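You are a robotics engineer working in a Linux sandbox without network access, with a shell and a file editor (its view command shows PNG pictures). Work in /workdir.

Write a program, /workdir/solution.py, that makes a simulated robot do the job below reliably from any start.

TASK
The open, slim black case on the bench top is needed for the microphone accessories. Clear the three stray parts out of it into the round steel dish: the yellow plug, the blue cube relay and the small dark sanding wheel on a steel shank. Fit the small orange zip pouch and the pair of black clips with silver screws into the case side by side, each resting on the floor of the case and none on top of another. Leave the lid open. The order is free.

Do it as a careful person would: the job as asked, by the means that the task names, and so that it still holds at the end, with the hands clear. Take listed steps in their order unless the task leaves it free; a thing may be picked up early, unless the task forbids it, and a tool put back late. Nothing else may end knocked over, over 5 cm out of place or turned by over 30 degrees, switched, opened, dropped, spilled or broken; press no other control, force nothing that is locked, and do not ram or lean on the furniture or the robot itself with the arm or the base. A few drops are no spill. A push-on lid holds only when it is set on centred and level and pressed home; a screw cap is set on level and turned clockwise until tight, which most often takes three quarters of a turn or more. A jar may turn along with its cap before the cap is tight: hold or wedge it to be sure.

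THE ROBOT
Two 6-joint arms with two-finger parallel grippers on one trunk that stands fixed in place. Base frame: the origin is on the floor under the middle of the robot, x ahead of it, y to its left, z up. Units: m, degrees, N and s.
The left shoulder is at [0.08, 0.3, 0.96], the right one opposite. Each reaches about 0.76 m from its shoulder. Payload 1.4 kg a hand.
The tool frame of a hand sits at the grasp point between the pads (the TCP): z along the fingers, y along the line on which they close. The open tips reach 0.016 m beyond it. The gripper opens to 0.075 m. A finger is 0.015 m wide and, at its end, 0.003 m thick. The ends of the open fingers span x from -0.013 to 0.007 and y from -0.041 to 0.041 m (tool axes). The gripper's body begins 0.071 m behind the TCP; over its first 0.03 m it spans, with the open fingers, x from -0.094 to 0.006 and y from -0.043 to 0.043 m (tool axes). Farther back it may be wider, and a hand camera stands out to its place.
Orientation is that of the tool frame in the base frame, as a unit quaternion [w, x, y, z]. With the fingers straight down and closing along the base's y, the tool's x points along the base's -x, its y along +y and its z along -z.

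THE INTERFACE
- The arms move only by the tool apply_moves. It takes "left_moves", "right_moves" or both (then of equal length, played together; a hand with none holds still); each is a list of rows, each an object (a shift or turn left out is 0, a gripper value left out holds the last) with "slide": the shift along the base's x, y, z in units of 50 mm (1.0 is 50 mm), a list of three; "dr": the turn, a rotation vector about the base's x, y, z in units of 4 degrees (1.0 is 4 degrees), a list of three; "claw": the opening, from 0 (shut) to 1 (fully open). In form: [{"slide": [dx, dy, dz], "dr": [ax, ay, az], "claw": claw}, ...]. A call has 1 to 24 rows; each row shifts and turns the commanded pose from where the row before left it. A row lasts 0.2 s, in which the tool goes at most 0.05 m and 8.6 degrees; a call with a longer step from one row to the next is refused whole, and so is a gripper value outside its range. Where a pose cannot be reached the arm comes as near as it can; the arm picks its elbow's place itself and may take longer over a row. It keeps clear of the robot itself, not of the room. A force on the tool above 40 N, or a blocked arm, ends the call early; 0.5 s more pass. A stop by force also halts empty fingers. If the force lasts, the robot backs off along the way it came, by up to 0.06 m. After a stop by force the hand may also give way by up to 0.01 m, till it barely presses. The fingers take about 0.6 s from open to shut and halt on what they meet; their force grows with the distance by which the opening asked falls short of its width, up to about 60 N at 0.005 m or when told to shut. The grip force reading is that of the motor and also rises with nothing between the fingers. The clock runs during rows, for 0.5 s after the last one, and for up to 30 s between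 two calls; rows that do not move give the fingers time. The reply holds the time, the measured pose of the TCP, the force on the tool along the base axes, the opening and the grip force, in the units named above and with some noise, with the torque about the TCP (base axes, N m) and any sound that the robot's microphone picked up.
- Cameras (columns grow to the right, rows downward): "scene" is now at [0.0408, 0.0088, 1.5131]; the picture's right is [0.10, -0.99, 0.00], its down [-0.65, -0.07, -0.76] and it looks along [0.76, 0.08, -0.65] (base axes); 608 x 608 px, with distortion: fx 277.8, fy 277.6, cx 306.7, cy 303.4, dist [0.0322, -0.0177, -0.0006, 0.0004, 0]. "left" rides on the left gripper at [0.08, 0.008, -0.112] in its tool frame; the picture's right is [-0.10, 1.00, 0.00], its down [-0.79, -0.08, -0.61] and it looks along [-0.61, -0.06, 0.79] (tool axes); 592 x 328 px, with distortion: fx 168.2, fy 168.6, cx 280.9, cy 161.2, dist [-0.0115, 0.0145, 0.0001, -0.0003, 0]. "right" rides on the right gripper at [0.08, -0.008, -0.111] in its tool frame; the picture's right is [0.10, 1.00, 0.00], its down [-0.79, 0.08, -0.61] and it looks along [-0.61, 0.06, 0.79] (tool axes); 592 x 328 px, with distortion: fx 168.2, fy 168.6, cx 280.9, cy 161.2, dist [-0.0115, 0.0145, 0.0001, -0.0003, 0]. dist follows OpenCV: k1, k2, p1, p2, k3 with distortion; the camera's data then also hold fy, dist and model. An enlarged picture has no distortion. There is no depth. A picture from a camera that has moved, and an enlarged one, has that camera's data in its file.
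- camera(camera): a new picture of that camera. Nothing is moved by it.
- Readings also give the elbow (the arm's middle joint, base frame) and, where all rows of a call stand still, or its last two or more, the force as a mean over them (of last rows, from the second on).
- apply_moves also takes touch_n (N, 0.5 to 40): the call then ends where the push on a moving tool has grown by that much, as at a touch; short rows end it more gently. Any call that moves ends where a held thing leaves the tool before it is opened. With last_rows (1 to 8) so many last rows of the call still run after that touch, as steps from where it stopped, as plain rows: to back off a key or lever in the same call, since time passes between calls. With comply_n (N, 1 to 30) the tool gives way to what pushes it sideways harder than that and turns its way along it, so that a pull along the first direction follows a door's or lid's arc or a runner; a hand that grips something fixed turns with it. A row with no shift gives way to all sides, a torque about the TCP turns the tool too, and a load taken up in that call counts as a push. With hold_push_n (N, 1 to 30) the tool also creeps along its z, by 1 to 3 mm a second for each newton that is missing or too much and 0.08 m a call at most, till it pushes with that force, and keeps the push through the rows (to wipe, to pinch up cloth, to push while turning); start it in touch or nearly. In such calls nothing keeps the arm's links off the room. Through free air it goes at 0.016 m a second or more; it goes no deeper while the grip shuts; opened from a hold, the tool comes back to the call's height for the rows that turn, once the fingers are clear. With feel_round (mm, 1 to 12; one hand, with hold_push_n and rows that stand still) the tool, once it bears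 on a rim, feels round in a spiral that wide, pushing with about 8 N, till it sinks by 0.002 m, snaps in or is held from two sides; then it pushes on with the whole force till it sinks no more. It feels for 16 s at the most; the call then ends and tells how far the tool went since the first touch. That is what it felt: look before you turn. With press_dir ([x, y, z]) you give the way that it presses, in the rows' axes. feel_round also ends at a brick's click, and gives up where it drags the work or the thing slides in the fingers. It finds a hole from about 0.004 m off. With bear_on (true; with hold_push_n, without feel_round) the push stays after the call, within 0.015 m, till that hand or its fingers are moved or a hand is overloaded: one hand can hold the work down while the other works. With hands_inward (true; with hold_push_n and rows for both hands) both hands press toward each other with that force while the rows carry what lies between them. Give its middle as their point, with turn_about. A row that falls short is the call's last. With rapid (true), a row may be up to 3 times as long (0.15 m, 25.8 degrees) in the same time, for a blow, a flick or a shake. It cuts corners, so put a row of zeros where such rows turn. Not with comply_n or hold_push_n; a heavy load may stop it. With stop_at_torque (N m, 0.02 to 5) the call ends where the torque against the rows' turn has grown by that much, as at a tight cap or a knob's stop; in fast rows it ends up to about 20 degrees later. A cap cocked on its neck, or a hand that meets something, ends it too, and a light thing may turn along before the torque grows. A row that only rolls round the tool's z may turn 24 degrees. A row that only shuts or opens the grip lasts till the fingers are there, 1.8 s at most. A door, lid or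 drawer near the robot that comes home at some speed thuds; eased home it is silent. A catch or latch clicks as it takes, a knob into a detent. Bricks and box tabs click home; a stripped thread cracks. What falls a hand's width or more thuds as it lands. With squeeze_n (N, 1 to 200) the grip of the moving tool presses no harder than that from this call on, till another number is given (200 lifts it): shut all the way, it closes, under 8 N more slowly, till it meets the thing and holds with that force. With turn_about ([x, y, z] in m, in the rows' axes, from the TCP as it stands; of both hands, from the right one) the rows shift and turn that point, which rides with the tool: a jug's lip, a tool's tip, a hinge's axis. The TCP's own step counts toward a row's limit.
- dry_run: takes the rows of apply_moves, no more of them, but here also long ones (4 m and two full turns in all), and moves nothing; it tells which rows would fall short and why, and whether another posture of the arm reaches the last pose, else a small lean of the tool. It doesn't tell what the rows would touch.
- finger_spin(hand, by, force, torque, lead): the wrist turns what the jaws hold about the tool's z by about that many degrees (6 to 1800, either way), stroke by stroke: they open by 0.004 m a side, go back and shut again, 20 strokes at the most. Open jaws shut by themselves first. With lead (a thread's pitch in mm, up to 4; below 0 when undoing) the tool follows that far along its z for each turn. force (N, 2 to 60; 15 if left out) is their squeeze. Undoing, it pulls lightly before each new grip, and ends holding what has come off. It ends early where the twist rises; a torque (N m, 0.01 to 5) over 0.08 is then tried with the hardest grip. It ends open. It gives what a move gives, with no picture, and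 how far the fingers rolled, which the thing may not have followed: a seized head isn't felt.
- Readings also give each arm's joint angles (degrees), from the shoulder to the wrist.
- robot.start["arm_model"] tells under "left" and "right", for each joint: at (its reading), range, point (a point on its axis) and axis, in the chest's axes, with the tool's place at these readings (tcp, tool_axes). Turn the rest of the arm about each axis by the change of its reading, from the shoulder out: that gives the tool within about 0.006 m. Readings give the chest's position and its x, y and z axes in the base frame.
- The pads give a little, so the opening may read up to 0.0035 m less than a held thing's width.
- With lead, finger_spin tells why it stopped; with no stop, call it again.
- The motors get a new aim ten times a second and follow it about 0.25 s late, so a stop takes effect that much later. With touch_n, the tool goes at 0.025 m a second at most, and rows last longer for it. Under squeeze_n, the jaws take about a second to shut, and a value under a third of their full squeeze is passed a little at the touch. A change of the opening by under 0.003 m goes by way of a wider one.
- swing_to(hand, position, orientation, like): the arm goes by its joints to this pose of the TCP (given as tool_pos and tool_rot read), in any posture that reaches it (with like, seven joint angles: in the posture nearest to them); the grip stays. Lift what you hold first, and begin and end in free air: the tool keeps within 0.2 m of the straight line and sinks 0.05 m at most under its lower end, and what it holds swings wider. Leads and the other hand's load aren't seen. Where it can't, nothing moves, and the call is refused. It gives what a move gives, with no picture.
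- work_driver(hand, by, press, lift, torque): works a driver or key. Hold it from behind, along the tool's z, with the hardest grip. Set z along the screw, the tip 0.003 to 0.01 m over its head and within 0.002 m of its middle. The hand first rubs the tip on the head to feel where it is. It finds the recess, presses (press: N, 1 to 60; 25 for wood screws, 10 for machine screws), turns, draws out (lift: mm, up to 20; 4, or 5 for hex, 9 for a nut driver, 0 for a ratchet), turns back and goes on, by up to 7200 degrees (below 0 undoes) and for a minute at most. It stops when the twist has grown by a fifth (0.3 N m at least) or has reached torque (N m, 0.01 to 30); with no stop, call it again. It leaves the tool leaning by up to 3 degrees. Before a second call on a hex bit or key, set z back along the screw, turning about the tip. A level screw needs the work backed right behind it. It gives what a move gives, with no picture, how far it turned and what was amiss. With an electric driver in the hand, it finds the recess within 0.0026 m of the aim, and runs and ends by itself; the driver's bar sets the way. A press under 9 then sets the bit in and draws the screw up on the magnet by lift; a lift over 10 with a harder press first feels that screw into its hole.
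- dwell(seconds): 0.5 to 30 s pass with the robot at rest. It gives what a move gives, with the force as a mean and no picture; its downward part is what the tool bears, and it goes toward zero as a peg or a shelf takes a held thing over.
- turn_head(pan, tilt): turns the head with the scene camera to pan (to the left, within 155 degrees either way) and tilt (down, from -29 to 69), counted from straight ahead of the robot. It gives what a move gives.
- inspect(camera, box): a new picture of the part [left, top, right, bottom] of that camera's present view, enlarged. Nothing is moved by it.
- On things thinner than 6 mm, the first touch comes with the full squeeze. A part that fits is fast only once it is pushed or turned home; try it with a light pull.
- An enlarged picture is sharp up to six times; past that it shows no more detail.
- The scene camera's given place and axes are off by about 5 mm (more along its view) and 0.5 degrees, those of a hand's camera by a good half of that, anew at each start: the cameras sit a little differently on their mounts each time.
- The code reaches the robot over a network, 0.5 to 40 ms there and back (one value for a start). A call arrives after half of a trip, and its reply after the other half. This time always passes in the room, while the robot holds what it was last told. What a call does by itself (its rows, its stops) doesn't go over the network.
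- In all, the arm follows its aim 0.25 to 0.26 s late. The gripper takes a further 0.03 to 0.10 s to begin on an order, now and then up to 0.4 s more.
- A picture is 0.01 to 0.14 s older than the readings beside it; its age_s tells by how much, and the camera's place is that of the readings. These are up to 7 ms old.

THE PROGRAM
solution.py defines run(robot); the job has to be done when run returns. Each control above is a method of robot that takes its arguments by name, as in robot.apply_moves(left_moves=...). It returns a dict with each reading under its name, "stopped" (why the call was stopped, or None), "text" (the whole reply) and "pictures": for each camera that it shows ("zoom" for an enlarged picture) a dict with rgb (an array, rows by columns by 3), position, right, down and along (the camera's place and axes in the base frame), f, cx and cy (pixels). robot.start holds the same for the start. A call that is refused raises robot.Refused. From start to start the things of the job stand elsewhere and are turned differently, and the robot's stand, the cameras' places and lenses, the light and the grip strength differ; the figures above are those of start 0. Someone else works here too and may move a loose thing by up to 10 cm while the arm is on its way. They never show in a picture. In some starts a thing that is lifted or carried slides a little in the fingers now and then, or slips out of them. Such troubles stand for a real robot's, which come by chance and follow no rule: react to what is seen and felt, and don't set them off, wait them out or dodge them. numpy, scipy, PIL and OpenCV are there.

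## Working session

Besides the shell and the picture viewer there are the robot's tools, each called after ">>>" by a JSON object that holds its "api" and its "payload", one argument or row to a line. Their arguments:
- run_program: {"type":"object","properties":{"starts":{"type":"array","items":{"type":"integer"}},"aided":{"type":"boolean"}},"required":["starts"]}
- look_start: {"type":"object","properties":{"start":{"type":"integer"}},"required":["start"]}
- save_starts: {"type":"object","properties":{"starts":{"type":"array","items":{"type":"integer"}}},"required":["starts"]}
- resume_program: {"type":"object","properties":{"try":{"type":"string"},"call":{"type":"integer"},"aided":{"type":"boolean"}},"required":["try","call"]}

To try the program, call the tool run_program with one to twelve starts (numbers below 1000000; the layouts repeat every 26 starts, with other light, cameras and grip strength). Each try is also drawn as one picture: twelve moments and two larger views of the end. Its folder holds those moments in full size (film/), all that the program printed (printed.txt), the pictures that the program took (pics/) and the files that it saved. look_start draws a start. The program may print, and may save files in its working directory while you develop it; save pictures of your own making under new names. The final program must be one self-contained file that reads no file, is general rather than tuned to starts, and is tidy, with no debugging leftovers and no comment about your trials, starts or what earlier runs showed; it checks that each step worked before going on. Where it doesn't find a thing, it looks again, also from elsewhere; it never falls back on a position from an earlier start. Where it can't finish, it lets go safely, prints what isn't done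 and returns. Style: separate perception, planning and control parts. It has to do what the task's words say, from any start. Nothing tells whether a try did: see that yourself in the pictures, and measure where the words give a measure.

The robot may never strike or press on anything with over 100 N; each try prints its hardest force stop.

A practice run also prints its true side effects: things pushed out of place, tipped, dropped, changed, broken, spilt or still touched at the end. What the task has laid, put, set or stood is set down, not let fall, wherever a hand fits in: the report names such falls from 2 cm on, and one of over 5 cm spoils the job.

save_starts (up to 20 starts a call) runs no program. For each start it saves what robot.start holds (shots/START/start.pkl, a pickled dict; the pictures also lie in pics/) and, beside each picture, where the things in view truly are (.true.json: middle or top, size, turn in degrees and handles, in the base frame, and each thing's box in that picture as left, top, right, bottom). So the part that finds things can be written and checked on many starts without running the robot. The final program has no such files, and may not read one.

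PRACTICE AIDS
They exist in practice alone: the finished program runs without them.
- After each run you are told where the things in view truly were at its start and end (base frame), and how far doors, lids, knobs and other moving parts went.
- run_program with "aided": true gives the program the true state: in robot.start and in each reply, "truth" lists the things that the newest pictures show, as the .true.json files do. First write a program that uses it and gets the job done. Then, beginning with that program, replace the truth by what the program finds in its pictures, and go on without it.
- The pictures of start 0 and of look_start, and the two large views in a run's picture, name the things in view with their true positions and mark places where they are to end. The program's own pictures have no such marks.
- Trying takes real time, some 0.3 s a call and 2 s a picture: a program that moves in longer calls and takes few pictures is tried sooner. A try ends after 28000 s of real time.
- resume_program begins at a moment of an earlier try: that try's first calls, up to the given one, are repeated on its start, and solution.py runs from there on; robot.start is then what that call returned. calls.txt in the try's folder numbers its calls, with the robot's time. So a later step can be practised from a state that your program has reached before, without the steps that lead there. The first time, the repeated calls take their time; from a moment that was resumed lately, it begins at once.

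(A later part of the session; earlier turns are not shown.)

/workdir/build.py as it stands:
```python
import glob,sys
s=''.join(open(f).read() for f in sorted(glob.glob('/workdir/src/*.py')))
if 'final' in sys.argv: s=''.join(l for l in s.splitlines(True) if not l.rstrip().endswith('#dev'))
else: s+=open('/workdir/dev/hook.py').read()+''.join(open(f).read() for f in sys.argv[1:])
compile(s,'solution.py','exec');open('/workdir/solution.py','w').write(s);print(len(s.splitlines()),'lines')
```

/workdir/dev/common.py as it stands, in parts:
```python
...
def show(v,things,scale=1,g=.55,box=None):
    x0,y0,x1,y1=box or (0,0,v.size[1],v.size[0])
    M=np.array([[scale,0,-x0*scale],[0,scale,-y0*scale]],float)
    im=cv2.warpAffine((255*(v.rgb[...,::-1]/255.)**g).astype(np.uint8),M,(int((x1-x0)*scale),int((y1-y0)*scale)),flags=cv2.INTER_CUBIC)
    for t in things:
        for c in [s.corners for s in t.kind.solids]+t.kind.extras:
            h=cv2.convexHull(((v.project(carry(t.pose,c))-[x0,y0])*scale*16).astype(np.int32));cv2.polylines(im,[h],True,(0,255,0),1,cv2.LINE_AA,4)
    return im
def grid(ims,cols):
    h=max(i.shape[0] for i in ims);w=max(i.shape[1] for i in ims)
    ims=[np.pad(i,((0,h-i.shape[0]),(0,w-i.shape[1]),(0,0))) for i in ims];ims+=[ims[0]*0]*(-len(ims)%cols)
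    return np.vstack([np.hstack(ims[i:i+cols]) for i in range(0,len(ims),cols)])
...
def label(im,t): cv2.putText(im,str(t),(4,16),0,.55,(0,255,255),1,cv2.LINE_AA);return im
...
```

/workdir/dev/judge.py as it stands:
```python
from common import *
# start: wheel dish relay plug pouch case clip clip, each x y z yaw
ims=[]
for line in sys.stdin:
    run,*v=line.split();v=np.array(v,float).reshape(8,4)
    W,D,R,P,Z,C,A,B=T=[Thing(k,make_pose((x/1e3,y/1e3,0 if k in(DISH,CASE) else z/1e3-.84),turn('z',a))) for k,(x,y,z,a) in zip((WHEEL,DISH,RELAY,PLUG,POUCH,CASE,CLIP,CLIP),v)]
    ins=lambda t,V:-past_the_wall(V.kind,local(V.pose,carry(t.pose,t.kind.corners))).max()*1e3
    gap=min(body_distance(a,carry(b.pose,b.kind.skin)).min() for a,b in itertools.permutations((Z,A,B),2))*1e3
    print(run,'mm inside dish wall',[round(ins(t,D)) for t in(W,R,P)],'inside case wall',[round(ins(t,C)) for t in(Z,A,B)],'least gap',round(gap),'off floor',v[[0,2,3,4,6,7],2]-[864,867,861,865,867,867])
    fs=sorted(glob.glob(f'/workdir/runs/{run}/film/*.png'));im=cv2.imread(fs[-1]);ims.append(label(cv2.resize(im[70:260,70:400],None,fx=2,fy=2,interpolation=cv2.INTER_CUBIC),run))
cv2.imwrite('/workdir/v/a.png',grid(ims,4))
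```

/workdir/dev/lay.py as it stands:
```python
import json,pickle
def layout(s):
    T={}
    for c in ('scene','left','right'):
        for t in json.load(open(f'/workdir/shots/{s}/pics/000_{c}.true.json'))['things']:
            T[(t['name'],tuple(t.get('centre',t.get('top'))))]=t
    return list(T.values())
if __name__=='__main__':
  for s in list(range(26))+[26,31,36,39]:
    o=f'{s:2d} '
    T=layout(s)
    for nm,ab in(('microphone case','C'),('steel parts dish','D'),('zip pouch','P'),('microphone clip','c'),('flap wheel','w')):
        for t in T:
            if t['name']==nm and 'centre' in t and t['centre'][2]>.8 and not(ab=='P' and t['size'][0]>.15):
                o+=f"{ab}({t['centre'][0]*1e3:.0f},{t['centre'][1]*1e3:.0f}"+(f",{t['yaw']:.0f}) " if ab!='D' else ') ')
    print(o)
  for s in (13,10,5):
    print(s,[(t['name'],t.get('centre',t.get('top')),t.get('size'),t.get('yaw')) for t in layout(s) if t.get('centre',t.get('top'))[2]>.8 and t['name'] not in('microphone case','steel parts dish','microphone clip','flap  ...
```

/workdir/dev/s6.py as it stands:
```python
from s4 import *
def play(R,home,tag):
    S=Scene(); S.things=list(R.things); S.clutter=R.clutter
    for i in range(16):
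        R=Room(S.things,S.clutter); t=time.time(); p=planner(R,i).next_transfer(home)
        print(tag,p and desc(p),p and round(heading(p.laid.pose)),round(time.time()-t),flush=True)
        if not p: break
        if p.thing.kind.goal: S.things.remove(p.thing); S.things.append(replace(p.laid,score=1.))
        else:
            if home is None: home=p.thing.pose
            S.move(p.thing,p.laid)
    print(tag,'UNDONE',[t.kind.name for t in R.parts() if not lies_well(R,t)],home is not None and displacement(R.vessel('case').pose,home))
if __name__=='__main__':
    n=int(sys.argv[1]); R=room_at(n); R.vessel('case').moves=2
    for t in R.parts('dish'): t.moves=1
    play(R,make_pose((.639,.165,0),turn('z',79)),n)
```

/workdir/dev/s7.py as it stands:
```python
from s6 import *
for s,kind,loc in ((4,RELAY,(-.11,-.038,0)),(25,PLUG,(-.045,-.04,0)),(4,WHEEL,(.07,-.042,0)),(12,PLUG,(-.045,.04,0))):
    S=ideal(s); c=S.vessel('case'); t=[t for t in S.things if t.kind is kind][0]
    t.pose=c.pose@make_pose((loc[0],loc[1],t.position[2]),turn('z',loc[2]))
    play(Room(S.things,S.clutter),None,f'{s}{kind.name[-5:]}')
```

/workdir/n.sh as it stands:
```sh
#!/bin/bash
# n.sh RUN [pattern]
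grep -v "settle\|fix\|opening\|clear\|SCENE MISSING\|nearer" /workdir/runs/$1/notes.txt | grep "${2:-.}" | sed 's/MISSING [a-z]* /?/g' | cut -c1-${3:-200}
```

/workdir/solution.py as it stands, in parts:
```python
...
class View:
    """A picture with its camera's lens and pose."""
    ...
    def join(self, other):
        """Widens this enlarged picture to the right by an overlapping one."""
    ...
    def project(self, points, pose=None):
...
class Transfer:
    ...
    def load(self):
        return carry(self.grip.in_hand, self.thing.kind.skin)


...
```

```bash
cd /workdir; ./n.sh $(ls runs | tail -1) "PLAN\|SETBACK\|STOP\|cpu\|SOUND"; cat dev/o3.txt
```

```text
[21] PLAN case>bench(564,156) l 0.4+0.4 [b0 t40 w9|b0 t40]
[42] PLAN  plug>bench(525,-9) l 3.0+13.3 [b0 t5 w44|b-8 t11]
[87] PLAN  plug>dish(669,-102) r 0.8+3.1 [b0 t40 w26|b1 t43]
[112] PLAN pouch>case(620,165) l 0.4+3.9 [b0 t30 w40|b0 t30]
[141] PLAN  clip>case(469,135) r 0.8+1.6 [b0 t40 w26|b-0 t43]
[171] PLAN  clip>case(524,164) l 1.1+1.7 [b0 t45 w26|b-0 t43]
[201] PLAN case>bench(635,165) l 7.6+6.8 [b-20 t32 w26|b-20 t32]
[216] STOP [20.4  4.2] None None
[217] STOP [20.9  4.3] None None
[218] STOP [21.2  4.6] None None
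[219] STOP [20.2  4.4] None None
[235] cpu 241 wall 730 MB 541
140 140
4relay pouch>bench(512,340) l 0.3+5.5 [b5 t7 w40|b1 t6] 81 41
4relay case>bench(620,200) l 3.4+3.4 [b-15 t15 w9|b-15 t15] -91 43
4relay wheel>dish(582,-72) l 4.0+1.7 [b10 t41 w22|b2 t49] -48 41
4relay  plug>dish(609,-26) l 2.1+2.8 [b0 t40 w44|b12 t45] -127 34
4relay relay>bench(515,167) l 10.8+6.1 [b25 t32 w28|b1 t18] -177 30
4relay relay>dish(567,-50) l 0.5+3.6 [b0 t35 w28|b-3 t40] -110 1
4relay pouch>case(609,138) l 0.3+2.0 [b-5 t7 w40|b-16 t17] 94 1
4relay  clip>case(619,222) l 0.4+1.3 [b0 t30 w26|b-4 t32] -175 1
4relay  clip>case(629,270) l 0.4+1.6 [b0 t30 w26|b1 t30] -173 2
4relay case>bench(661,200) l 0.5+2.6 [b-5 t25 w9|b-5 t25] -79 13
4relay None None 0
4relay UNDONE [] 0.021322501834748656
25 plug pouch>bench(515,351) l 0.4+5.4 [b0 t5 w40|b3 t6] -74 17
25 plug  clip>bench(533,35) l 0.2+4.0 [b0 t20 w26|b-0 t22] -15 20
25 plug  clip>bench(509,-22) l 0.3+4.8 [b0 t25 w26|b-1 t26] -16 19
25 plug case>bench(584,156) l 4.4+3.8 [b15 t16 w9|b15 t16] 1 18
25 plug relay>dish(518,-133) l 2.3+1.9 [b-5 t40 w28|b-0 t42] -55 1
25 plug wheel>dish(525,-196) l 2.5+6.2 [b-5 t40 w22|b-24 t53] -2 6
25 plug  plug>bench(483,444) l 2.4+13.7 [b-5 t7 w44|b2 t13] -93 3
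25 plug  plug>dish(557,-143) l 2.5+5.9 [b0 t45 w44|b7 t55] -113 1
25 plug pouch>case(628,156) l 0.4+3.8 [b0 t30 w40|b-1 t33] 2 1
25 plug  clip>case(534,173) l 0.3+1.4 [b0 t25 w26|b3 t26] 0 2
25 plug  clip>case(514,130) l 0.3+2.1 [b0 t25 w26|b-2 t26] -7 2
25 plug case>bench(682,144) l 1.6+4.4 [b10 t18 w9|b10 t18] -11 12
25 plug None None 0
25 plug UNDONE [] 0.027904284339378128
4wheel relay>dish(586,-38) l 2.0+1.2 [b-5 t40 w28|b1 t41] -114 17
4wheel  plug>dish(616,-56) l 2.1+3.5 [b0 t40 w44|b6 t50] -120 15
4wheel wheel>dish(641,-68) l 9.7+5.0 [b-5 t35 w44|b-1 t52] -127 13
4wheel pouch>case(659,255) l 0.3+3.5 [b5 t7 w40|b-20 t21] -72 1
4wheel  clip>case(661,174) l 0.6+0.9 [b0 t35 w26|b3 t40] 179 1
4wheel  clip>case(654,129) l 0.8+1.1 [b0 t40 w26|b-5 t42] 178 1
4wheel None None 0
4wheel UNDONE [] False
12 plug relay>dish(595,-90) l 0.9+2.8 [b0 t40 w28|b-6 t48] -129 1
12 plug wheel>bench(520,52) l 4.0+6.0 [b-20 t20 w22|b-10 t10] -109 4
12 plug wheel>dish(613,-120) r 0.7+1.9 [b0 t35 w22|b-5 t35] -117 2
12 plug  plug>bench(523,32) l 2.8+6.4 [b0 t45 w44|b-1 t46] -65 3
12 plug  plug>dish(647,-92) r 1.8+1.6 [b0 t35 w44|b1 t41] -84 1
12 plug pouch>case(660,185) l 0.6+2.8 [b0 t35 w40|b13 t39] -62 1
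12 plug  clip>case(672,344) l 0.8+0.8 [b0 t40 w26|b-1 t43] 6 2
12 plug  clip>case(659,293) l 0.6+1.2 [b0 t35 w26|b-0 t37] 3 2
12 plug None None 0
12 plug UNDONE [] False
```

```bash
cd /workdir; pkill -f s7.py; python3 build.py final; cp solution.py final_c.py; diff final_b.py final_c.py; (cd dev; python3 lint.py 2>&1 | tail -8); cmp solution.py final_c.py; grep -n "#dev\|note(\|keep(\|pickle\|open(" solution.py
```

```text
2590 lines
1849c1849
<                 if self.lid_in_the_way(room) or max(self.stray_costs(room), default=0) > self.AWKWARD:
---
>                 if self.lid_in_the_way(room) or self.is_awkward(room):
1955a1956,1958
>     def is_awkward(self, room):
>         return max(self.stray_costs(room), default=0) > self.AWKWARD
> 
2006c2009,2010
<         """A step toward a pose of the case in which its inside is easier to get at."""
---
>         """A step toward a pose of the case in which its inside is easier to get at. It is turned
>         if its lid is in the way, or if a part at its wall can only be taken from another side."""
2014a2019,2023
>         def slides_by(angles, shares):
>             paths = (path for move in combinations(angles, shares)
>                      for path in itertools.islice(self.paths_nearer(*move), 3))
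>             return list(filter(None, map(self.slide_along, paths)))
> 
2016c2025,2026
<         if case.moves >= self.MOST_MOVES:
---
>         for_a_grip = not (hidden or at_any_rate)
>         if case.moves >= self.MOST_MOVES * (2 if for_a_grip else 1):
2018,2023c2028,2033
<         moves = (combinations((-90, -75, -60, 75, 90, 105), (1, 0.7)) if hidden
<                  else combinations([0], (1, 0.8, 0.6, 0.35)))
<         slides = [self.slide_along(path) for move in moves
<                   for path in itertools.islice(self.paths_nearer(*move), 3)]
<         efforts = {slide: effort(slide) for slide in slides if slide}
<         now = np.inf if hidden or at_any_rate else hardship(self.room)
---
>         slides = (slides_by((-90, -75, -60, 75, 90, 105), (1, 0.7)) if hidden
>                   else slides_by([0], (1, 0.8, 0.6, 0.35)))
>         if for_a_grip and all(self.is_awkward(self.room.with_case_at(s.laid.pose)) for s in slides):
>             slides += slides_by((-60, -35, -18, 18, 35, 60), (1, 0.5))
>         efforts = {slide: effort(slide) for slide in slides}
>         now = hardship(self.room) if for_a_grip else np.inf
2038c2048
<         if case.kind.lid_angle >= LID_OPEN or case.moves >= 3 * self.MOST_MOVES:
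---
>         if case.kind.lid_angle >= LID_OPEN or case.moves >= 4 * self.MOST_MOVES:
2055c2065
<         if away < 0.03 or case.moves >= 2 * self.MOST_MOVES:
---
>         if away < 0.03 or case.moves >= 3 * self.MOST_MOVES:
unused [('__init__', 126), ('__init__', 495), ('__init__', 678), ('__init__', 711), ('__init__', 815), ('__init__', 1065), ('__init__', 1165), ('__init__', 1244), ('__init__', 1837), ('__init__', 2087), ('__init__', 2111), ('__init__', 2285)]
undefined {'refusal'}
```

>>> {"api": "run_program", "payload": {
  "starts": [5215,5205,5224,5200,5207,5214,5218]
}}

```text
start 5215: the program ran to its end; ended at 792 s after 406 calls; force stops 0; side effects: none; picture: runs/027_start5215/film.png
truly, at the start (base frame, m): flap wheel middle [0.679, 0.244, 0.865], turned 80.0 degrees; steel parts dish middle [0.637, -0.103, 0.861], turned 14.0 degrees; relay middle [0.667, 0.178, 0.867], turned 80.0 degrees; power connector middle [0.658, 0.123, 0.861], turned 80.0 degrees; zip pouch middle [0.505, 0.302, 0.851], turned -104.0 degrees; microphone case top [0.641, 0.172, 0.854], turned 79.0 degrees; microphone clip middle [0.496, 0.08, 0.853], turned -156.0 degrees; microphone clip middle [0.481, 0.188, 0.853], turned 131.0 degrees; microphone case lid middle [0.552, 0.189, 0.929], turned to 100.0 degrees (shut 0.0, open 100.0); borescope case right catch middle [0.553, 0.488, 0.873], turned to -0.0 degrees (shut 0.0, open 85.0); microphone case middle [0.641, 0.172, 0.855], turned 79.0 degrees; tool case middle [0.589, -0.505, 0.655], turned -88.0 degrees; borescope case left catch middle [0.553, 0.632, 0.873], turned to -0.0 degrees (shut 0.0, open 85.0); parts box middle [0.59, -0.12, 0.615], turned -92.0 degrees; tool case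 middle [0.589, -0.505, 0.615], turned -89.0 degrees; zip pouch middle [0.6, -0.305, 0.54], turned -90.0 degrees
truly, at the end (base frame, m): flap wheel middle [0.656, -0.102, 0.864], turned 15.0 degrees; steel parts dish middle [0.637, -0.103, 0.861], turned 14.0 degrees; relay middle [0.599, -0.103, 0.867], turned -90.0 degrees; power connector middle [0.64, -0.138, 0.861], turned -5.0 degrees; zip pouch middle [0.66, 0.223, 0.865], turned 69.0 degrees; microphone case top [0.626, 0.17, 0.854], turned 67.0 degrees; microphone clip middle [0.576, 0.106, 0.867], turned -109.0 degrees; microphone clip middle [0.617, 0.086, 0.867], turned -122.0 degrees; borescope case right catch middle [0.553, 0.488, 0.873], turned to -0.0 degrees (shut 0.0, open 85.0); borescope case left catch middle [0.553, 0.632, 0.873], turned to -0.0 degrees (shut 0.0, open 85.0); microphone case lid middle [0.543, 0.205, 0.929], turned to 100.0 degrees (shut 0.0, open 100.0); tool case middle [0.589, -0.505, 0.655], turned -88.0 degrees
truly, parts that move: microphone case lid turns from 0 (shut) to 100 (open) degrees: 100 at the start, 94.9 to 100 on the way, 100 at the end; borescope case right catch turns from 0 (shut) to 85 (open) degrees: -0 at the start, -0 to -0 on the way, -0 at the end; borescope case left catch turns from 0 (shut) to 85 (open) degrees: -0 at the start, -0 to -0 on the way, -0 at the end; borescope case lid turns from 0 (shut) to 108 (open) degrees: 108 at the start, 108 to 108 on the way, 108 at the end
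The job is done.

start 5205: the program ran to its end; ended at 752 s after 354 calls; force stops 0; side effects: none; picture: runs/027_start5205/film.png
truly, at the start (base frame, m): steel parts dish middle [0.57, -0.178, 0.861], turned -36.0 degrees; power connector middle [0.697, 0.04, 0.861], turned 93.0 degrees; zip pouch middle [0.501, 0.241, 0.851], turned -28.0 degrees; microphone clip middle [0.528, 0.017, 0.853], turned -165.0 degrees; microphone clip middle [0.513, 0.113, 0.853], turned 168.0 degrees; borescope case right catch middle [0.553, 0.438, 0.873], turned to -0.0 degrees (shut 0.0, open 85.0); microphone case lid middle [0.579, 0.079, 0.929], turned to 100.0 degrees (shut 0.0, open 100.0); borescope case left catch middle [0.553, 0.582, 0.873], turned to -0.0 degrees (shut 0.0, open 85.0); microphone case middle [0.669, 0.083, 0.855], turned 92.0 degrees; parts box middle [0.59, -0.17, 0.615], turned -92.0 degrees; borescope case middle [0.718, 0.51, 0.867], turned -90.0 degrees; tool case middle [0.589, -0.555, 0.655], turned -88.0 degrees; zip pouch middle [0.6, -0.355, 0.54], turned -90.0 degrees; borescope middle [0.708, 0.512, 0.868], turned -87.0 degrees; tool case middle [0.589, -0.555, 0.615], turned -89.0 degrees; zip pouch middle [0.79, 0.48, 0.866], turned -88.0 degrees
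truly, at the end (base frame, m): flap wheel middle [0.555, -0.202, 0.864], turned 143.0 degrees; steel parts dish middle [0.57, -0.178, 0.861], turned -36.0 degrees; relay middle [0.576, -0.153, 0.867], turned 138.0 degrees; power connector middle [0.6, -0.195, 0.861], turned -98.0 degrees; zip pouch middle [0.658, 0.046, 0.865], turned -83.0 degrees; microphone case top [0.659, 0.077, 0.854], turned 92.0 degrees; microphone clip middle [0.678, 0.138, 0.867], turned 95.0 degrees; microphone clip middle [0.634, 0.138, 0.867], turned 102.0 degrees; borescope case right catch middle [0.553, 0.438, 0.873], turned to 0.0 degrees (shut 0.0, open 85.0); borescope case left catch middle [0.553, 0.582, 0.873], turned to -0.0 degrees (shut 0.0, open 85.0); borescope middle [0.708, 0.513, 0.868], turned -87.0 degrees
truly, parts that move: borescope case right catch turns from 0 (shut) to 85 (open) degrees: -0 at the start, -0 to -0 on the way, 0 at the end; microphone case lid turns from 0 (shut) to 100 (open) degrees: 100 at the start, 99.4 to 100 on the way, 99.6 at the end; borescope case left catch turns from 0 (shut) to 85 (open) degrees: -0 at the start, -0 to -0 on the way, -0 at the end; borescope case lid turns from 0 (shut) to 108 (open) degrees: 108 at the start, 108 to 108 on the way, 108 at the end
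The job is done.

start 5224: the program ran to its end; ended at 752 s after 383 calls; force stops 0; side effects: none; picture: runs/027_start5224/film.png
truly, at the start (base frame, m): flap wheel middle [0.774, 0.129, 0.865], turned 4.0 degrees; steel parts dish middle [0.609, -0.166, 0.861], turned 132.0 degrees; relay middle [0.707, 0.124, 0.867], turned 4.0 degrees; power connector middle [0.652, 0.12, 0.861], turned 4.0 degrees; zip pouch middle [0.52, 0.25, 0.851], turned -90.0 degrees; microphone case top [0.695, 0.148, 0.854], turned 3.0 degrees; microphone clip middle [0.484, 0.048, 0.853], turned 163.0 degrees; microphone clip middle [0.491, 0.145, 0.853], turned -27.0 degrees; borescope case right catch middle [0.553, 0.438, 0.873], turned to -0.0 degrees (shut 0.0, open 85.0); microphone case lid middle [0.69, 0.238, 0.929], turned to 100.0 degrees (shut 0.0, open 100.0); borescope case left catch middle [0.553, 0.582, 0.873], turned to -0.0 degrees (shut 0.0, open 85.0); microphone case middle [0.695, 0.148, 0.855], turned 3.0 degrees; parts box middle [0.59, -0.17, 0.615], turned -92.0 degrees; borescope case middle [0.718, 0.51, 0.867], turned -90.0 degrees; tool case middle [0.589, -0.555, 0.655], turned -88.0 degrees; zip pouch middle [0.6, -0.355, 0.54], turned -90.0 degrees
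truly, at the end (base frame, m): flap wheel middle [0.6, -0.15, 0.864], turned 147.0 degrees; steel parts dish middle [0.61, -0.166, 0.861], turned 132.0 degrees; relay middle [0.628, -0.131, 0.867], turned -86.0 degrees; power connector middle [0.647, -0.181, 0.861], turned 65.0 degrees; zip pouch middle [0.758, 0.141, 0.865], turned 4.0 degrees; microphone case top [0.69, 0.146, 0.854], turned 3.0 degrees; microphone clip middle [0.609, 0.163, 0.867], turned 176.0 degrees; microphone clip middle [0.612, 0.119, 0.867], turned 1.0 degrees; borescope case right catch middle [0.553, 0.438, 0.873], turned to -0.0 degrees (shut 0.0, open 85.0); borescope case left catch middle [0.553, 0.582, 0.873], turned to -0.0 degrees (shut 0.0, open 85.0)
truly, parts that move: borescope case right catch turns from 0 (shut) to 85 (open) degrees: -0 at the start, -0 to -0 on the way, -0 at the end; microphone case lid turns from 0 (shut) to 100 (open) degrees: 100 at the start, 100 to 100 on the way, 100 at the end; borescope case left catch turns from 0 (shut) to 85 (open) degrees: -0 at the start, -0 to -0 on the way, -0 at the end; borescope case lid turns from 0 (shut) to 108 (open) degrees: 108 at the start, 108 to 108 on the way, 108 at the end
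The job is done.

start 5200: the program ran to its end; ended at 452 s after 280 calls; force stops 0; side effects: none; picture: runs/027_start5200/film.png
truly, at the start (base frame, m): flap wheel middle [0.64, 0.123, 0.865], turned -90.0 degrees; steel parts dish middle [0.636, -0.134, 0.861], turned 65.0 degrees; relay middle [0.64, 0.19, 0.867], turned -90.0 degrees; power connector middle [0.64, 0.245, 0.861], turned -90.0 degrees; zip pouch middle [0.501, 0.299, 0.851], turned 20.0 degrees; microphone case top [0.665, 0.2, 0.854], turned -91.0 degrees; microphone clip middle [0.486, 0.08, 0.853], turned 148.0 degrees; microphone clip middle [0.485, 0.189, 0.853], turned 117.0 degrees; borescope case right catch middle [0.553, 0.488, 0.873], turned to -0.0 degrees (shut 0.0, open 85.0); microphone case middle [0.665, 0.2, 0.855], turned -91.0 degrees; tool case middle [0.589, -0.505, 0.655], turned -88.0 degrees; borescope case left catch middle [0.553, 0.632, 0.873], turned to -0.0 degrees (shut 0.0, open 85.0); microphone case lid middle [0.755, 0.198, 0.929], turned to 100.0 degrees (shut 0.0, open 100.0); parts box middle [0.59, -0.12, 0.615], turned -92.0 degrees; tool case middle [0.589, -0.505, 0.615], turned -89.0 degrees; zip pouch middle [0.6, -0.305, 0.54], turned -90.0 degrees
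truly, at the end (base frame, m): flap wheel middle [0.655, -0.114, 0.864], turned 148.0 degrees; steel parts dish middle [0.636, -0.134, 0.861], turned 65.0 degrees; relay middle [0.602, -0.147, 0.867], turned -79.0 degrees; power connector middle [0.656, -0.158, 0.861], turned -173.0 degrees; zip pouch middle [0.668, 0.135, 0.865], turned -63.0 degrees; microphone case top [0.665, 0.2, 0.854], turned -91.0 degrees; microphone clip middle [0.665, 0.244, 0.867], turned -175.0 degrees; microphone clip middle [0.667, 0.291, 0.867], turned -175.0 degrees; borescope case right catch middle [0.553, 0.488, 0.873], turned to -0.0 degrees (shut 0.0, open 85.0); borescope case left catch middle [0.553, 0.632, 0.873], turned to -0.0 degrees (shut 0.0, open 85.0)
truly, parts that move: borescope case right catch turns from 0 (shut) to 85 (open) degrees: -0 at the start, -0 to -0 on the way, -0 at the end; borescope case left catch turns from 0 (shut) to 85 (open) degrees: -0 at the start, -0 to -0 on the way, -0 at the end; microphone case lid turns from 0 (shut) to 100 (open) degrees: 100 at the start, 100 to 100 on the way, 100 at the end; borescope case lid turns from 0 (shut) to 108 (open) degrees: 108 at the start, 108 to 108 on the way, 108 at the end
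The job is done.

start 5207: the program ran to its end; ended at 306 s after 184 calls; force stops 0; side effects: none; picture: runs/027_start5207/film.png
truly, at the start (base frame, m): flap wheel middle [0.64, 0.073, 0.865], turned -90.0 degrees; steel parts dish middle [0.538, -0.138, 0.861], turned -93.0 degrees; relay middle [0.64, 0.14, 0.867], turned -90.0 degrees; power connector middle [0.64, 0.195, 0.861], turned -90.0 degrees; zip pouch middle [0.473, 0.242, 0.851], turned 89.0 degrees; microphone case top [0.665, 0.15, 0.854], turned -91.0 degrees; microphone clip middle [0.534, 0.057, 0.853], turned 120.0 degrees; microphone clip middle [0.496, 0.121, 0.853], turned -8.0 degrees; borescope case right catch middle [0.553, 0.438, 0.873], turned to -0.0 degrees (shut 0.0, open 85.0); microphone case middle [0.665, 0.15, 0.855], turned -91.0 degrees; borescope case left catch middle [0.553, 0.582, 0.873], turned to -0.0 degrees (shut 0.0, open 85.0); parts box middle [0.59, -0.17, 0.615], turned -92.0 degrees; borescope case middle [0.718, 0.51, 0.867], turned -90.0 degrees; tool case middle [0.589, -0.555, 0.655], turned -88.0 degrees; microphone case lid middle [0.755, 0.148, 0.929], turned to 100.0 degrees (shut 0.0, open 100.0); zip pouch middle [0.6, -0.355, 0.54], turned -90.0 degrees
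truly, at the end (base frame, m): flap wheel middle [0.559, -0.174, 0.864], turned -156.0 degrees; steel parts dish middle [0.538, -0.138, 0.861], turned -93.0 degrees; relay middle [0.526, -0.11, 0.867], turned -143.0 degrees; power connector middle [0.558, -0.133, 0.861], turned -118.0 degrees; zip pouch middle [0.668, 0.092, 0.865], turned 121.0 degrees; microphone case top [0.664, 0.148, 0.854], turned -91.0 degrees; microphone clip middle [0.661, 0.171, 0.867], turned 179.0 degrees; microphone clip middle [0.661, 0.243, 0.867], turned 0.0 degrees; borescope case right catch middle [0.553, 0.438, 0.873], turned to -0.0 degrees (shut 0.0, open 85.0); borescope case left catch middle [0.553, 0.582, 0.873], turned to -0.0 degrees (shut 0.0, open 85.0)
truly, parts that move: borescope case right catch turns from 0 (shut) to 85 (open) degrees: -0 at the start, -0 to -0 on the way, -0 at the end; borescope case left catch turns from 0 (shut) to 85 (open) degrees: -0 at the start, -0 to -0 on the way, -0 at the end; microphone case lid turns from 0 (shut) to 100 (open) degrees: 100 at the start, 100 to 100 on the way, 100 at the end; borescope case lid turns from 0 (shut) to 108 (open) degrees: 108 at the start, 108 to 108 on the way, 108 at the end
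The job is done.

start 5214: the program ran to its end; ended at 449 s after 286 calls; force stops 0; side effects: none; picture: runs/027_start5214/film.png
truly, at the start (base frame, m): flap wheel middle [0.609, 0.082, 0.865], turned -91.0 degrees; steel parts dish middle [0.629, -0.112, 0.861], turned -83.0 degrees; relay middle [0.61, 0.149, 0.867], turned -91.0 degrees; power connector middle [0.611, 0.204, 0.861], turned -91.0 degrees; zip pouch middle [0.519, 0.271, 0.851], turned 70.0 degrees; microphone case top [0.635, 0.159, 0.854], turned -92.0 degrees; microphone clip middle [0.498, 0.075, 0.853], turned 78.0 degrees; microphone clip middle [0.484, 0.147, 0.853], turned -22.0 degrees; borescope case right catch middle [0.553, 0.438, 0.873], turned to -0.0 degrees (shut 0.0, open 85.0); microphone case middle [0.635, 0.159, 0.855], turned -92.0 degrees; borescope case left catch middle [0.553, 0.582, 0.873], turned to -0.0 degrees (shut 0.0, open 85.0); parts box middle [0.59, -0.17, 0.615], turned -92.0 degrees; microphone case lid middle [0.725, 0.156, 0.929], turned to 100.0 degrees (shut 0.0, open 100.0); borescope case middle [0.718, 0.51, 0.867], turned -90.0 degrees; tool case middle [0.589, -0.555, 0.655], turned -88.0 degrees; zip pouch middle [0.6, -0.355, 0.54], turned -90.0 degrees
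truly, at the end (base frame, m): flap wheel middle [0.631, -0.143, 0.864], turned 6.0 degrees; steel parts dish middle [0.629, -0.112, 0.861], turned -83.0 degrees; relay middle [0.596, -0.124, 0.867], turned -64.0 degrees; power connector middle [0.624, -0.082, 0.861], turned -134.0 degrees; zip pouch middle [0.638, 0.216, 0.865], turned -70.0 degrees; microphone case top [0.634, 0.157, 0.854], turned -91.0 degrees; microphone clip middle [0.634, 0.121, 0.867], turned -176.0 degrees; microphone clip middle [0.632, 0.066, 0.867], turned -7.0 degrees; borescope case right catch middle [0.553, 0.438, 0.873], turned to -0.0 degrees (shut 0.0, open 85.0); borescope case left catch middle [0.553, 0.582, 0.873], turned to -0.0 degrees (shut 0.0, open 85.0)
truly, parts that move: borescope case right catch turns from 0 (shut) to 85 (open) degrees: -0 at the start, -0 to -0 on the way, -0 at the end; borescope case left catch turns from 0 (shut) to 85 (open) degrees: -0 at the start, -0 to -0 on the way, -0 at the end; microphone case lid turns from 0 (shut) to 100 (open) degrees: 100 at the start, 99.8 to 100 on the way, 100 at the end; borescope case lid turns from 0 (shut) to 108 (open) degrees: 108 at the start, 108 to 108 on the way, 108 at the end
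The job is done.

start 5218: the program ran to its end; ended at 409 s after 246 calls; force stops 0; side effects: none; picture: runs/027_start5218/film.png
truly, at the start (base frame, m): flap wheel middle [0.64, 0.073, 0.865], turned -90.0 degrees; steel parts dish middle [0.629, -0.094, 0.861], turned 82.0 degrees; relay middle [0.64, 0.14, 0.867], turned -90.0 degrees; power connector middle [0.64, 0.195, 0.861], turned -90.0 degrees; zip pouch middle [0.513, 0.226, 0.851], turned 25.0 degrees; microphone case top [0.665, 0.15, 0.854], turned -91.0 degrees; microphone clip middle [0.541, 0.068, 0.853], turned 2.0 degrees; microphone clip middle [0.525, 0.134, 0.853], turned -111.0 degrees; borescope case right catch middle [0.553, 0.438, 0.873], turned to -0.0 degrees (shut 0.0, open 85.0); microphone case middle [0.665, 0.15, 0.855], turned -91.0 degrees; borescope case left catch middle [0.553, 0.582, 0.873], turned to -0.0 degrees (shut 0.0, open 85.0); parts box middle [0.59, -0.17, 0.615], turned -92.0 degrees; borescope case middle [0.718, 0.51, 0.867], turned -90.0 degrees; microphone case lid middle [0.755, 0.148, 0.929], turned to 100.0 degrees (shut 0.0, open 100.0); tool case middle [0.589, -0.555, 0.655], turned -88.0 degrees; zip pouch middle [0.6, -0.355, 0.54], turned -90.0 degrees
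truly, at the end (base frame, m): flap wheel middle [0.616, -0.115, 0.864], turned -137.0 degrees; steel parts dish middle [0.629, -0.094, 0.861], turned 82.0 degrees; relay middle [0.611, -0.08, 0.867], turned -119.0 degrees; power connector middle [0.654, -0.065, 0.861], turned -167.0 degrees; zip pouch middle [0.665, 0.124, 0.865], turned -65.0 degrees; microphone case top [0.664, 0.149, 0.854], turned -91.0 degrees; microphone clip middle [0.645, 0.056, 0.867], turned -11.0 degrees; microphone clip middle [0.666, 0.238, 0.867], turned -179.0 degrees; borescope case right catch middle [0.553, 0.438, 0.873], turned to -0.0 degrees (shut 0.0, open 85.0); borescope case left catch middle [0.553, 0.582, 0.873], turned to -0.0 degrees (shut 0.0, open 85.0)
truly, parts that move: borescope case right catch turns from 0 (shut) to 85 (open) degrees: -0 at the start, -0 to -0 on the way, -0 at the end; borescope case left catch turns from 0 (shut) to 85 (open) degrees: -0 at the start, -0 to -0 on the way, -0 at the end; microphone case lid turns from 0 (shut) to 100 (open) degrees: 100 at the start, 100 to 100 on the way, 100 at the end; borescope case lid turns from 0 (shut) to 108 (open) degrees: 108 at the start, 108 to 108 on the way, 108 at the end
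The job is done.
```

```bash
cd /workdir/dev; python3 judge.py <<E
027_start5215 656 -102 864 15 637 -103 861 14 599 -103 867 -90 640 -138 861 -5 660 223 865 69 626 170 854 67 576 106 867 -109 617 86 867 -122
027_start5205 555 -202 864 143 570 -178 861 -36 576 -153 867 138 600 -195 861 -98 658 46 865 -83 659 77 854 92 678 138 867 95 634 138 867 102
027_start5224 600 -150 864 147 610 -166 861 132 628 -131 867 -86 647 -181 861 65 758 141 865 4 690 146 854 3 609 163 867 176 612 119 867 1
027_start5200 655 -114 864 148 636 -134 861 65 602 -147 867 -79 656 -158 861 -173 668 135 865 -63 665 200 854 -91 665 244 867 -175 667 291 867 -175
027_start5207 559 -174 864 -156 538 -138 861 -93 526 -110 867 -143 558 -133 861 -118 668 92 865 121 664 148 854 -91 661 171 867 179 661 243 867 0
027_start5214 631 -143 864 6 629 -112 861 -83 596 -124 867 -64 624 -82 861 -134 638 216 865 -70 634 157 854 -91 634 121 867 -176 632 66 867 -7
027_start5218 616 -115 864 -137 629 -94 861 82 611 -80 867 -119 654 -65 861 -167 665 124 865 -65 664 149 854 -91 645 56 867 -11 666 238 867 -179
E
cp ../v/a.png ../v/b.png; cmp ../solution.py ../final_c.py
```

```text
027_start5215 mm inside dish wall [5, 9, 8] inside case wall [14, 17, 12] least gap 14 off floor [0. 0. 0. 0. 0. 0.]
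027_start5205 mm inside dish wall [12, 18, 6] inside case wall [28, 18, 13] least gap 11 off floor [0. 0. 0. 0. 0. 0.]
027_start5224 mm inside dish wall [6, 4, 6] inside case wall [8, 15, 16] least gap 16 off floor [0. 0. 0. 0. 0. 0.]
027_start5200 mm inside dish wall [12, 9, 10] inside case wall [11, 22, 19] least gap 21 off floor [0. 0. 0. 0. 0. 0.]
027_start5207 mm inside dish wall [2, 14, 20] inside case wall [8, 20, 18] least gap 15 off floor [0. 0. 0. 0. 0. 0.]
027_start5214 mm inside dish wall [9, 11, 11] inside case wall [16, 22, 19] least gap 24 off floor [0. 0. 0. 0. 0. 0.]
027_start5218 mm inside dish wall [0, 22, 2] inside case wall [15, 5, 23] least gap 8 off floor [0. 0. 0. 0. 0. 0.]
```

>>> {"api": "run_program", "payload": {
  "starts": [5217,5219,5223,5220]
}}

```text
start 5217: the program ran to its end; ended at 387 s after 241 calls; force stops 0; side effects: none; picture: runs/028_start5217/film.png
truly, at the start (base frame, m): flap wheel middle [0.632, 0.111, 0.865], turned -81.0 degrees; steel parts dish middle [0.616, -0.064, 0.861], turned -113.0 degrees; relay middle [0.622, 0.177, 0.867], turned -81.0 degrees; power connector middle [0.613, 0.232, 0.861], turned -81.0 degrees; zip pouch middle [0.494, 0.287, 0.851], turned -8.0 degrees; microphone case top [0.645, 0.191, 0.854], turned -82.0 degrees; microphone clip middle [0.53, 0.104, 0.853], turned 111.0 degrees; microphone clip middle [0.501, 0.197, 0.853], turned -157.0 degrees; borescope case right catch middle [0.553, 0.488, 0.873], turned to -0.0 degrees (shut 0.0, open 85.0); microphone case middle [0.645, 0.191, 0.855], turned -82.0 degrees; microphone case lid middle [0.734, 0.203, 0.929], turned to 100.0 degrees (shut 0.0, open 100.0); tool case middle [0.589, -0.505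, 0.655], turned -88.0 degrees; borescope case left catch middle [0.553, 0.632, 0.873], turned to -0.0 degrees (shut 0.0, open 85.0); parts box middle [0.59, -0.12, 0.615], turned -92.0 degrees; tool case middle [0.589, -0.505, 0.615], turned -89.0 degrees; zip pouch middle [0.6, -0.305, 0.54], turned -90.0 degrees
truly, at the end (base frame, m): flap wheel middle [0.607, -0.038, 0.864], turned -124.0 degrees; steel parts dish middle [0.616, -0.064, 0.861], turned -113.0 degrees; relay middle [0.626, -0.06, 0.867], turned -122.0 degrees; power connector middle [0.595, -0.093, 0.861], turned -146.0 degrees; zip pouch middle [0.644, 0.184, 0.865], turned -67.0 degrees; microphone case top [0.646, 0.188, 0.854], turned -82.0 degrees; microphone clip middle [0.655, 0.099, 0.867], turned -176.0 degrees; microphone clip middle [0.634, 0.262, 0.867], turned -170.0 degrees; borescope case right catch middle [0.553, 0.488, 0.873], turned to -0.0 degrees (shut 0.0, open 85.0); borescope case left catch middle [0.553, 0.632, 0.873], turned to -0.0 degrees (shut 0.0, open 85.0)
truly, parts that move: borescope case right catch turns from 0 (shut) to 85 (open) degrees: -0 at the start, -0 to -0 on the way, -0 at the end; microphone case lid turns from 0 (shut) to 100 (open) degrees: 100 at the start, 100 to 100 on the way, 100 at the end; borescope case left catch turns from 0 (shut) to 85 (open) degrees: -0 at the start, -0 to -0 on the way, -0 at the end
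The job is done.

start 5219: the program ran to its end; ended at 299 s after 187 calls; force stops 0; side effects: none; picture: runs/028_start5219/film.png
truly, at the start (base frame, m): flap wheel middle [0.614, 0.15, 0.865], turned -87.0 degrees; steel parts dish middle [0.563, -0.063, 0.861], turned -150.0 degrees; relay middle [0.61, 0.218, 0.867], turned -87.0 degrees; power connector middle [0.606, 0.272, 0.861], turned -87.0 degrees; zip pouch middle [0.494, 0.362, 0.851], turned 67.0 degrees; microphone case top [0.634, 0.229, 0.854], turned -88.0 degrees; microphone clip middle [0.49, 0.141, 0.853], turned -14.0 degrees; microphone clip middle [0.481, 0.237, 0.853], turned -146.0 degrees; microphone case middle [0.634, 0.229, 0.855], turned -88.0 degrees; borescope case right catch middle [0.553, 0.538, 0.873], turned to -0.0 degrees (shut 0.0, open 85.0); microphone case lid middle [0.724, 0.233, 0.929], turned to 100.0 degrees (shut 0.0, open 100.0); tool case middle [0.589, -0.455, 0.655], turned -88.0 degrees; tool case middle [0.589, -0.455, 0.615], turned -89.0 degrees; tool case middle [0.589, -0.455, 0.575], turned -90.0 degrees; zip pouch middle [0.6, -0.255, 0.54], turned -90.0 degrees; parts box middle [0.59, -0.07, 0.615], turned -92.0 degrees
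truly, at the end (base frame, m): flap wheel middle [0.548, -0.099, 0.864], turned -23.0 degrees; steel parts dish middle [0.563, -0.063, 0.861], turned -149.0 degrees; relay middle [0.563, -0.038, 0.867], turned -134.0 degrees; power connector middle [0.587, -0.057, 0.861], turned -122.0 degrees; zip pouch middle [0.628, 0.18, 0.865], turned -72.0 degrees; microphone case top [0.634, 0.228, 0.854], turned -88.0 degrees; microphone clip middle [0.642, 0.322, 0.867], turned 2.0 degrees; microphone clip middle [0.646, 0.27, 0.867], turned -174.0 degrees; borescope case right catch middle [0.553, 0.538, 0.873], turned to -0.0 degrees (shut 0.0, open 85.0); borescope case left catch middle [0.553, 0.682, 0.873], turned to -0.0 degrees (shut 0.0, open 85.0)
truly, parts that move: borescope case right catch turns from 0 (shut) to 85 (open) degrees: -0 at the start, -0 to -0 on the way, -0 at the end; microphone case lid turns from 0 (shut) to 100 (open) degrees: 100 at the start, 100 to 100 on the way, 100 at the end; borescope case left catch turns from 0 (shut) to 85 (open) degrees: -0 at the start, -0 to -0 on the way, -0 at the end; borescope case lid turns from 0 (shut) to 108 (open) degrees: 108 at the start, 108 to 108 on the way, 108 at the end
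The job is done.

start 5223: the program ran to its end; ended at 384 s after 230 calls; force stops 0; side effects: none; picture: runs/028_start5223/film.png
truly, at the start (base frame, m): flap wheel middle [0.64, 0.073, 0.865], turned -90.0 degrees; steel parts dish middle [0.528, -0.195, 0.861], turned 82.0 degrees; relay middle [0.64, 0.14, 0.867], turned -90.0 degrees; power connector middle [0.64, 0.195, 0.861], turned -90.0 degrees; zip pouch middle [0.514, 0.222, 0.851], turned 167.0 degrees; microphone case top [0.665, 0.15, 0.854], turned -91.0 degrees; microphone clip middle [0.503, 0.02, 0.853], turned -63.0 degrees; microphone clip middle [0.499, 0.134, 0.853], turned -167.0 degrees; borescope case right catch middle [0.553, 0.438, 0.873], turned to -0.0 degrees (shut 0.0, open 85.0); microphone case middle [0.665, 0.15, 0.855], turned -91.0 degrees; borescope case left catch middle [0.553, 0.582, 0.873], turned to -0.0 degrees (shut 0.0, open 85.0); parts box middle [0.59, -0.17, 0.615], turned -92.0 degrees; borescope case middle [0.718, 0.51, 0.867], turned -90.0 degrees; microphone case lid middle [0.755, 0.148, 0.929], turned to 100.0 degrees (shut 0.0, open 100.0); tool case middle [0.589, -0.555, 0.655], turned -88.0 degrees; zip pouch middle [0.6, -0.355, 0.54], turned -90.0 degrees
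truly, at the end (base frame, m): flap wheel middle [0.546, -0.229, 0.864], turned -165.0 degrees; steel parts dish middle [0.528, -0.195, 0.861], turned 82.0 degrees; relay middle [0.521, -0.179, 0.867], turned -148.0 degrees; power connector middle [0.56, -0.196, 0.861], turned -106.0 degrees; zip pouch middle [0.669, 0.15, 0.865], turned 120.0 degrees; microphone case top [0.665, 0.15, 0.854], turned -91.0 degrees; microphone clip middle [0.667, 0.24, 0.867], turned 10.0 degrees; microphone clip middle [0.658, 0.072, 0.867], turned 174.0 degrees; borescope case right catch middle [0.553, 0.438, 0.873], turned to -0.0 degrees (shut 0.0, open 85.0); borescope case left catch middle [0.553, 0.582, 0.873], turned to -0.0 degrees (shut 0.0, open 85.0); borescope middle [0.708, 0.512, 0.868], turned -87.0 degrees
truly, parts that move: borescope case right catch turns from 0 (shut) to 85 (open) degrees: -0 at the start, -0 to -0 on the way, -0 at the end; borescope case left catch turns from 0 (shut) to 85 (open) degrees: -0 at the start, -0 to -0 on the way, -0 at the end; microphone case lid turns from 0 (shut) to 100 (open) degrees: 100 at the start, 100 to 100 on the way, 100 at the end; borescope case lid turns from 0 (shut) to 108 (open) degrees: 108 at the start, 108 to 108 on the way, 108 at the end
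The job is done.

start 5220: the program ran to its end; ended at 773 s after 372 calls; force stops 0; side effects: none; picture: runs/028_start5220/film.png
truly, at the start (base frame, m): steel parts dish middle [0.574, -0.152, 0.861], turned -6.0 degrees; power connector middle [0.684, 0.157, 0.861], turned 100.0 degrees; zip pouch middle [0.5, 0.281, 0.851], turned 13.0 degrees; microphone clip middle [0.504, 0.114, 0.853], turned -29.0 degrees; microphone clip middle [0.479, 0.22, 0.853], turned 6.0 degrees; microphone case lid middle [0.562, 0.182, 0.929], turned to 100.0 degrees (shut 0.0, open 100.0); borescope case right catch middle [0.553, 0.488, 0.873], turned to -0.0 degrees (shut 0.0, open 85.0); microphone case middle [0.651, 0.197, 0.855], turned 99.0 degrees; tool case middle [0.589, -0.505, 0.655], turned -88.0 degrees; borescope case left catch middle [0.553, 0.632, 0.873], turned to -0.0 degrees (shut 0.0, open 85.0); parts box middle [0.59, -0.12, 0.615], turned -92.0 degrees; tool case middle [0.589, -0.505, 0.615], turned -89.0 degrees; zip pouch middle [0.6, -0.305, 0.54], turned -90.0 degrees; borescope case middle [0.718, 0.56, 0.867], turned -90.0 degrees; tool case middle [0.589, -0.505, 0.575], turned -90.0 degrees; borescope middle [0.708, 0.562, 0.868], turned -87.0 degrees
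truly, at the end (base frame, m): flap wheel middle [0.605, -0.169, 0.864], turned -142.0 degrees; steel parts dish middle [0.574, -0.151, 0.861], turned -5.0 degrees; relay middle [0.561, -0.12, 0.867], turned 144.0 degrees; power connector middle [0.6, -0.132, 0.861], turned 163.0 degrees; zip pouch middle [0.647, 0.133, 0.865], turned -84.0 degrees; microphone case top [0.641, 0.193, 0.854], turned 99.0 degrees; microphone clip middle [0.641, 0.215, 0.867], turned -163.0 degrees; microphone clip middle [0.604, 0.268, 0.867], turned -80.0 degrees; borescope case right catch middle [0.553, 0.488, 0.873], turned to -0.0 degrees (shut 0.0, open 85.0); borescope case left catch middle [0.553, 0.632, 0.873], turned to -0.0 degrees (shut 0.0, open 85.0); microphone case lid middle [0.552, 0.179, 0.929], turned to 100.0 degrees (shut 0.0, open 100.0)
truly, parts that move: microphone case lid turns from 0 (shut) to 100 (open) degrees: 100 at the start, 98.7 to 100 on the way, 100 at the end; borescope case right catch turns from 0 (shut) to 85 (open) degrees: -0 at the start, -0 to -0 on the way, -0 at the end; borescope case left catch turns from 0 (shut) to 85 (open) degrees: -0 at the start, -0 to -0 on the way, -0 at the end; borescope case lid turns from 0 (shut) to 108 (open) degrees: 108 at the start, 108 to 108 on the way, 108 at the end
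The job is done.
```

```bash
cd /workdir/dev; python3 judge.py <<E
028_start5217 607 -38 864 -124 616 -64 861 -113 626 -60 867 -122 595 -93 861 -146 644 184 865 -67 646 188 854 -82 655 99 867 -176 634 262 867 -170
028_start5219 548 -99 864 -23 563 -63 861 -149 563 -38 867 -134 587 -57 861 -122 628 180 865 -72 634 228 854 -88 642 322 867 2 646 270 867 -174
028_start5223 546 -229 864 -165 528 -195 861 82 521 -179 867 -148 560 -196 861 -106 669 150 865 120 665 150 854 -91 667 240 867 10 658 72 867 174
028_start5220 605 -169 864 -142 574 -151 861 -5 561 -120 867 144 600 -132 861 163 647 133 865 -84 641 193 854 99 641 215 867 -163 604 268 867 -80
E
cat > s8.py <<'E'
from common import *
import json
ims=[];ends=[]
for R in sorted(glob.glob('/workdir/runs/02[78]_*')):
    calls=[l.split() for l in open(R+'/calls.txt')]
    pc=[c for c in calls if c[3] in('inspect','camera')]
    fs=sorted(f for f in glob.glob(R+'/pics/*.png') if '/000_' not in f)
    M={int(c[0]):f for c,f in zip(pc,fs)}
    def pic(n):
        j=json.load(open(M[n][:-4]+'.json')); j['rgb']=cv2.imread(M[n])[...,::-1].copy(); return j
    def crop(n,s):
        v=View(pic(n)); v.join(View(pic(n+1))); c=v.project(np.array([[.6,.1,0.02]]))[0]
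        return show(v,[],s,box=(c[0]-440,c[1]-190,c[0]+400,c[1]+170))
    s=''.join(c[3][0] for c in calls)
    sv=[m.start()+2 for m in re.finditer('aii',s)]
    o=[]
    for a,b in zip(sv,sv[1:]):
        seg=s[a:b-1]; k=seg.count('cii')
        if k==1:
            after=seg.split('cii')[1].count('a'); o.append(f'[{a}:{after}]')
            ims.append(label(np.hstack([crop(a,.38),crop(b,.38)]),f'{R[-4:]} {a} n{after}'))
        else: o.append(str(k))
    print(R[-4:],' '.join(o))
    ends.append(label(crop(sv[-2] if R[-4:] in('5205','5215','5220') else sv[-1],.75),R[-4:]))
cv2.imwrite('/workdir/v/a.png',grid([np.pad(i,((2,2),(6,6),(0,0))) for i in ims],3));cv2.imwrite('/workdir/v/b.png',grid(ends,3))
E
timeout 120 python3 s8.py; cmp ../solution.py ../final_c.py && echo same
```

```text
028_start5217 mm inside dish wall [5, 32, -1] inside case wall [21, 20, 22] least gap 14 off floor [0. 0. 0. 0. 0. 0.]
028_start5219 mm inside dish wall [1, 18, 16] inside case wall [15, 12, 10] least gap 23 off floor [0. 0. 0. 0. 0. 0.]
028_start5223 mm inside dish wall [3, 27, 12] inside case wall [10, 18, 17] least gap 16 off floor [0. 0. 0. 0. 0. 0.]
028_start5220 mm inside dish wall [2, 10, 9] inside case wall [15, 19, 15] least gap 16 off floor [0. 0. 0. 0. 0. 0.]
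5200 2 2 2 2 2 [164:2] 2 2 2 2
5205 2 2 2 [101:12] 2 [145:2] 2 2 2 2 2 2 [328:12]
5207 2 2 2 2 2 2
5214 2 2 2 2 2 2 2 2 2
5215 2 2 2 2 [147:12] 2 2 2 2 2 2 2 2 [380:10]
5218 2 2 2 2 2 2 2 2
5224 [4:4] [31:4] [43:4] [55:4] 2 [96:1] 2 [129:15] 2 2 2 2 2 2 2 [362:11]
5217 [4:1] 2 2 2 2 2 2 2
5219 2 2 2 2 2 2
5220 2 2 2 [99:15] 2 2 2 2 2 2 2 2 [343:13]
5223 2 2 2 2 2 2 2
same
```

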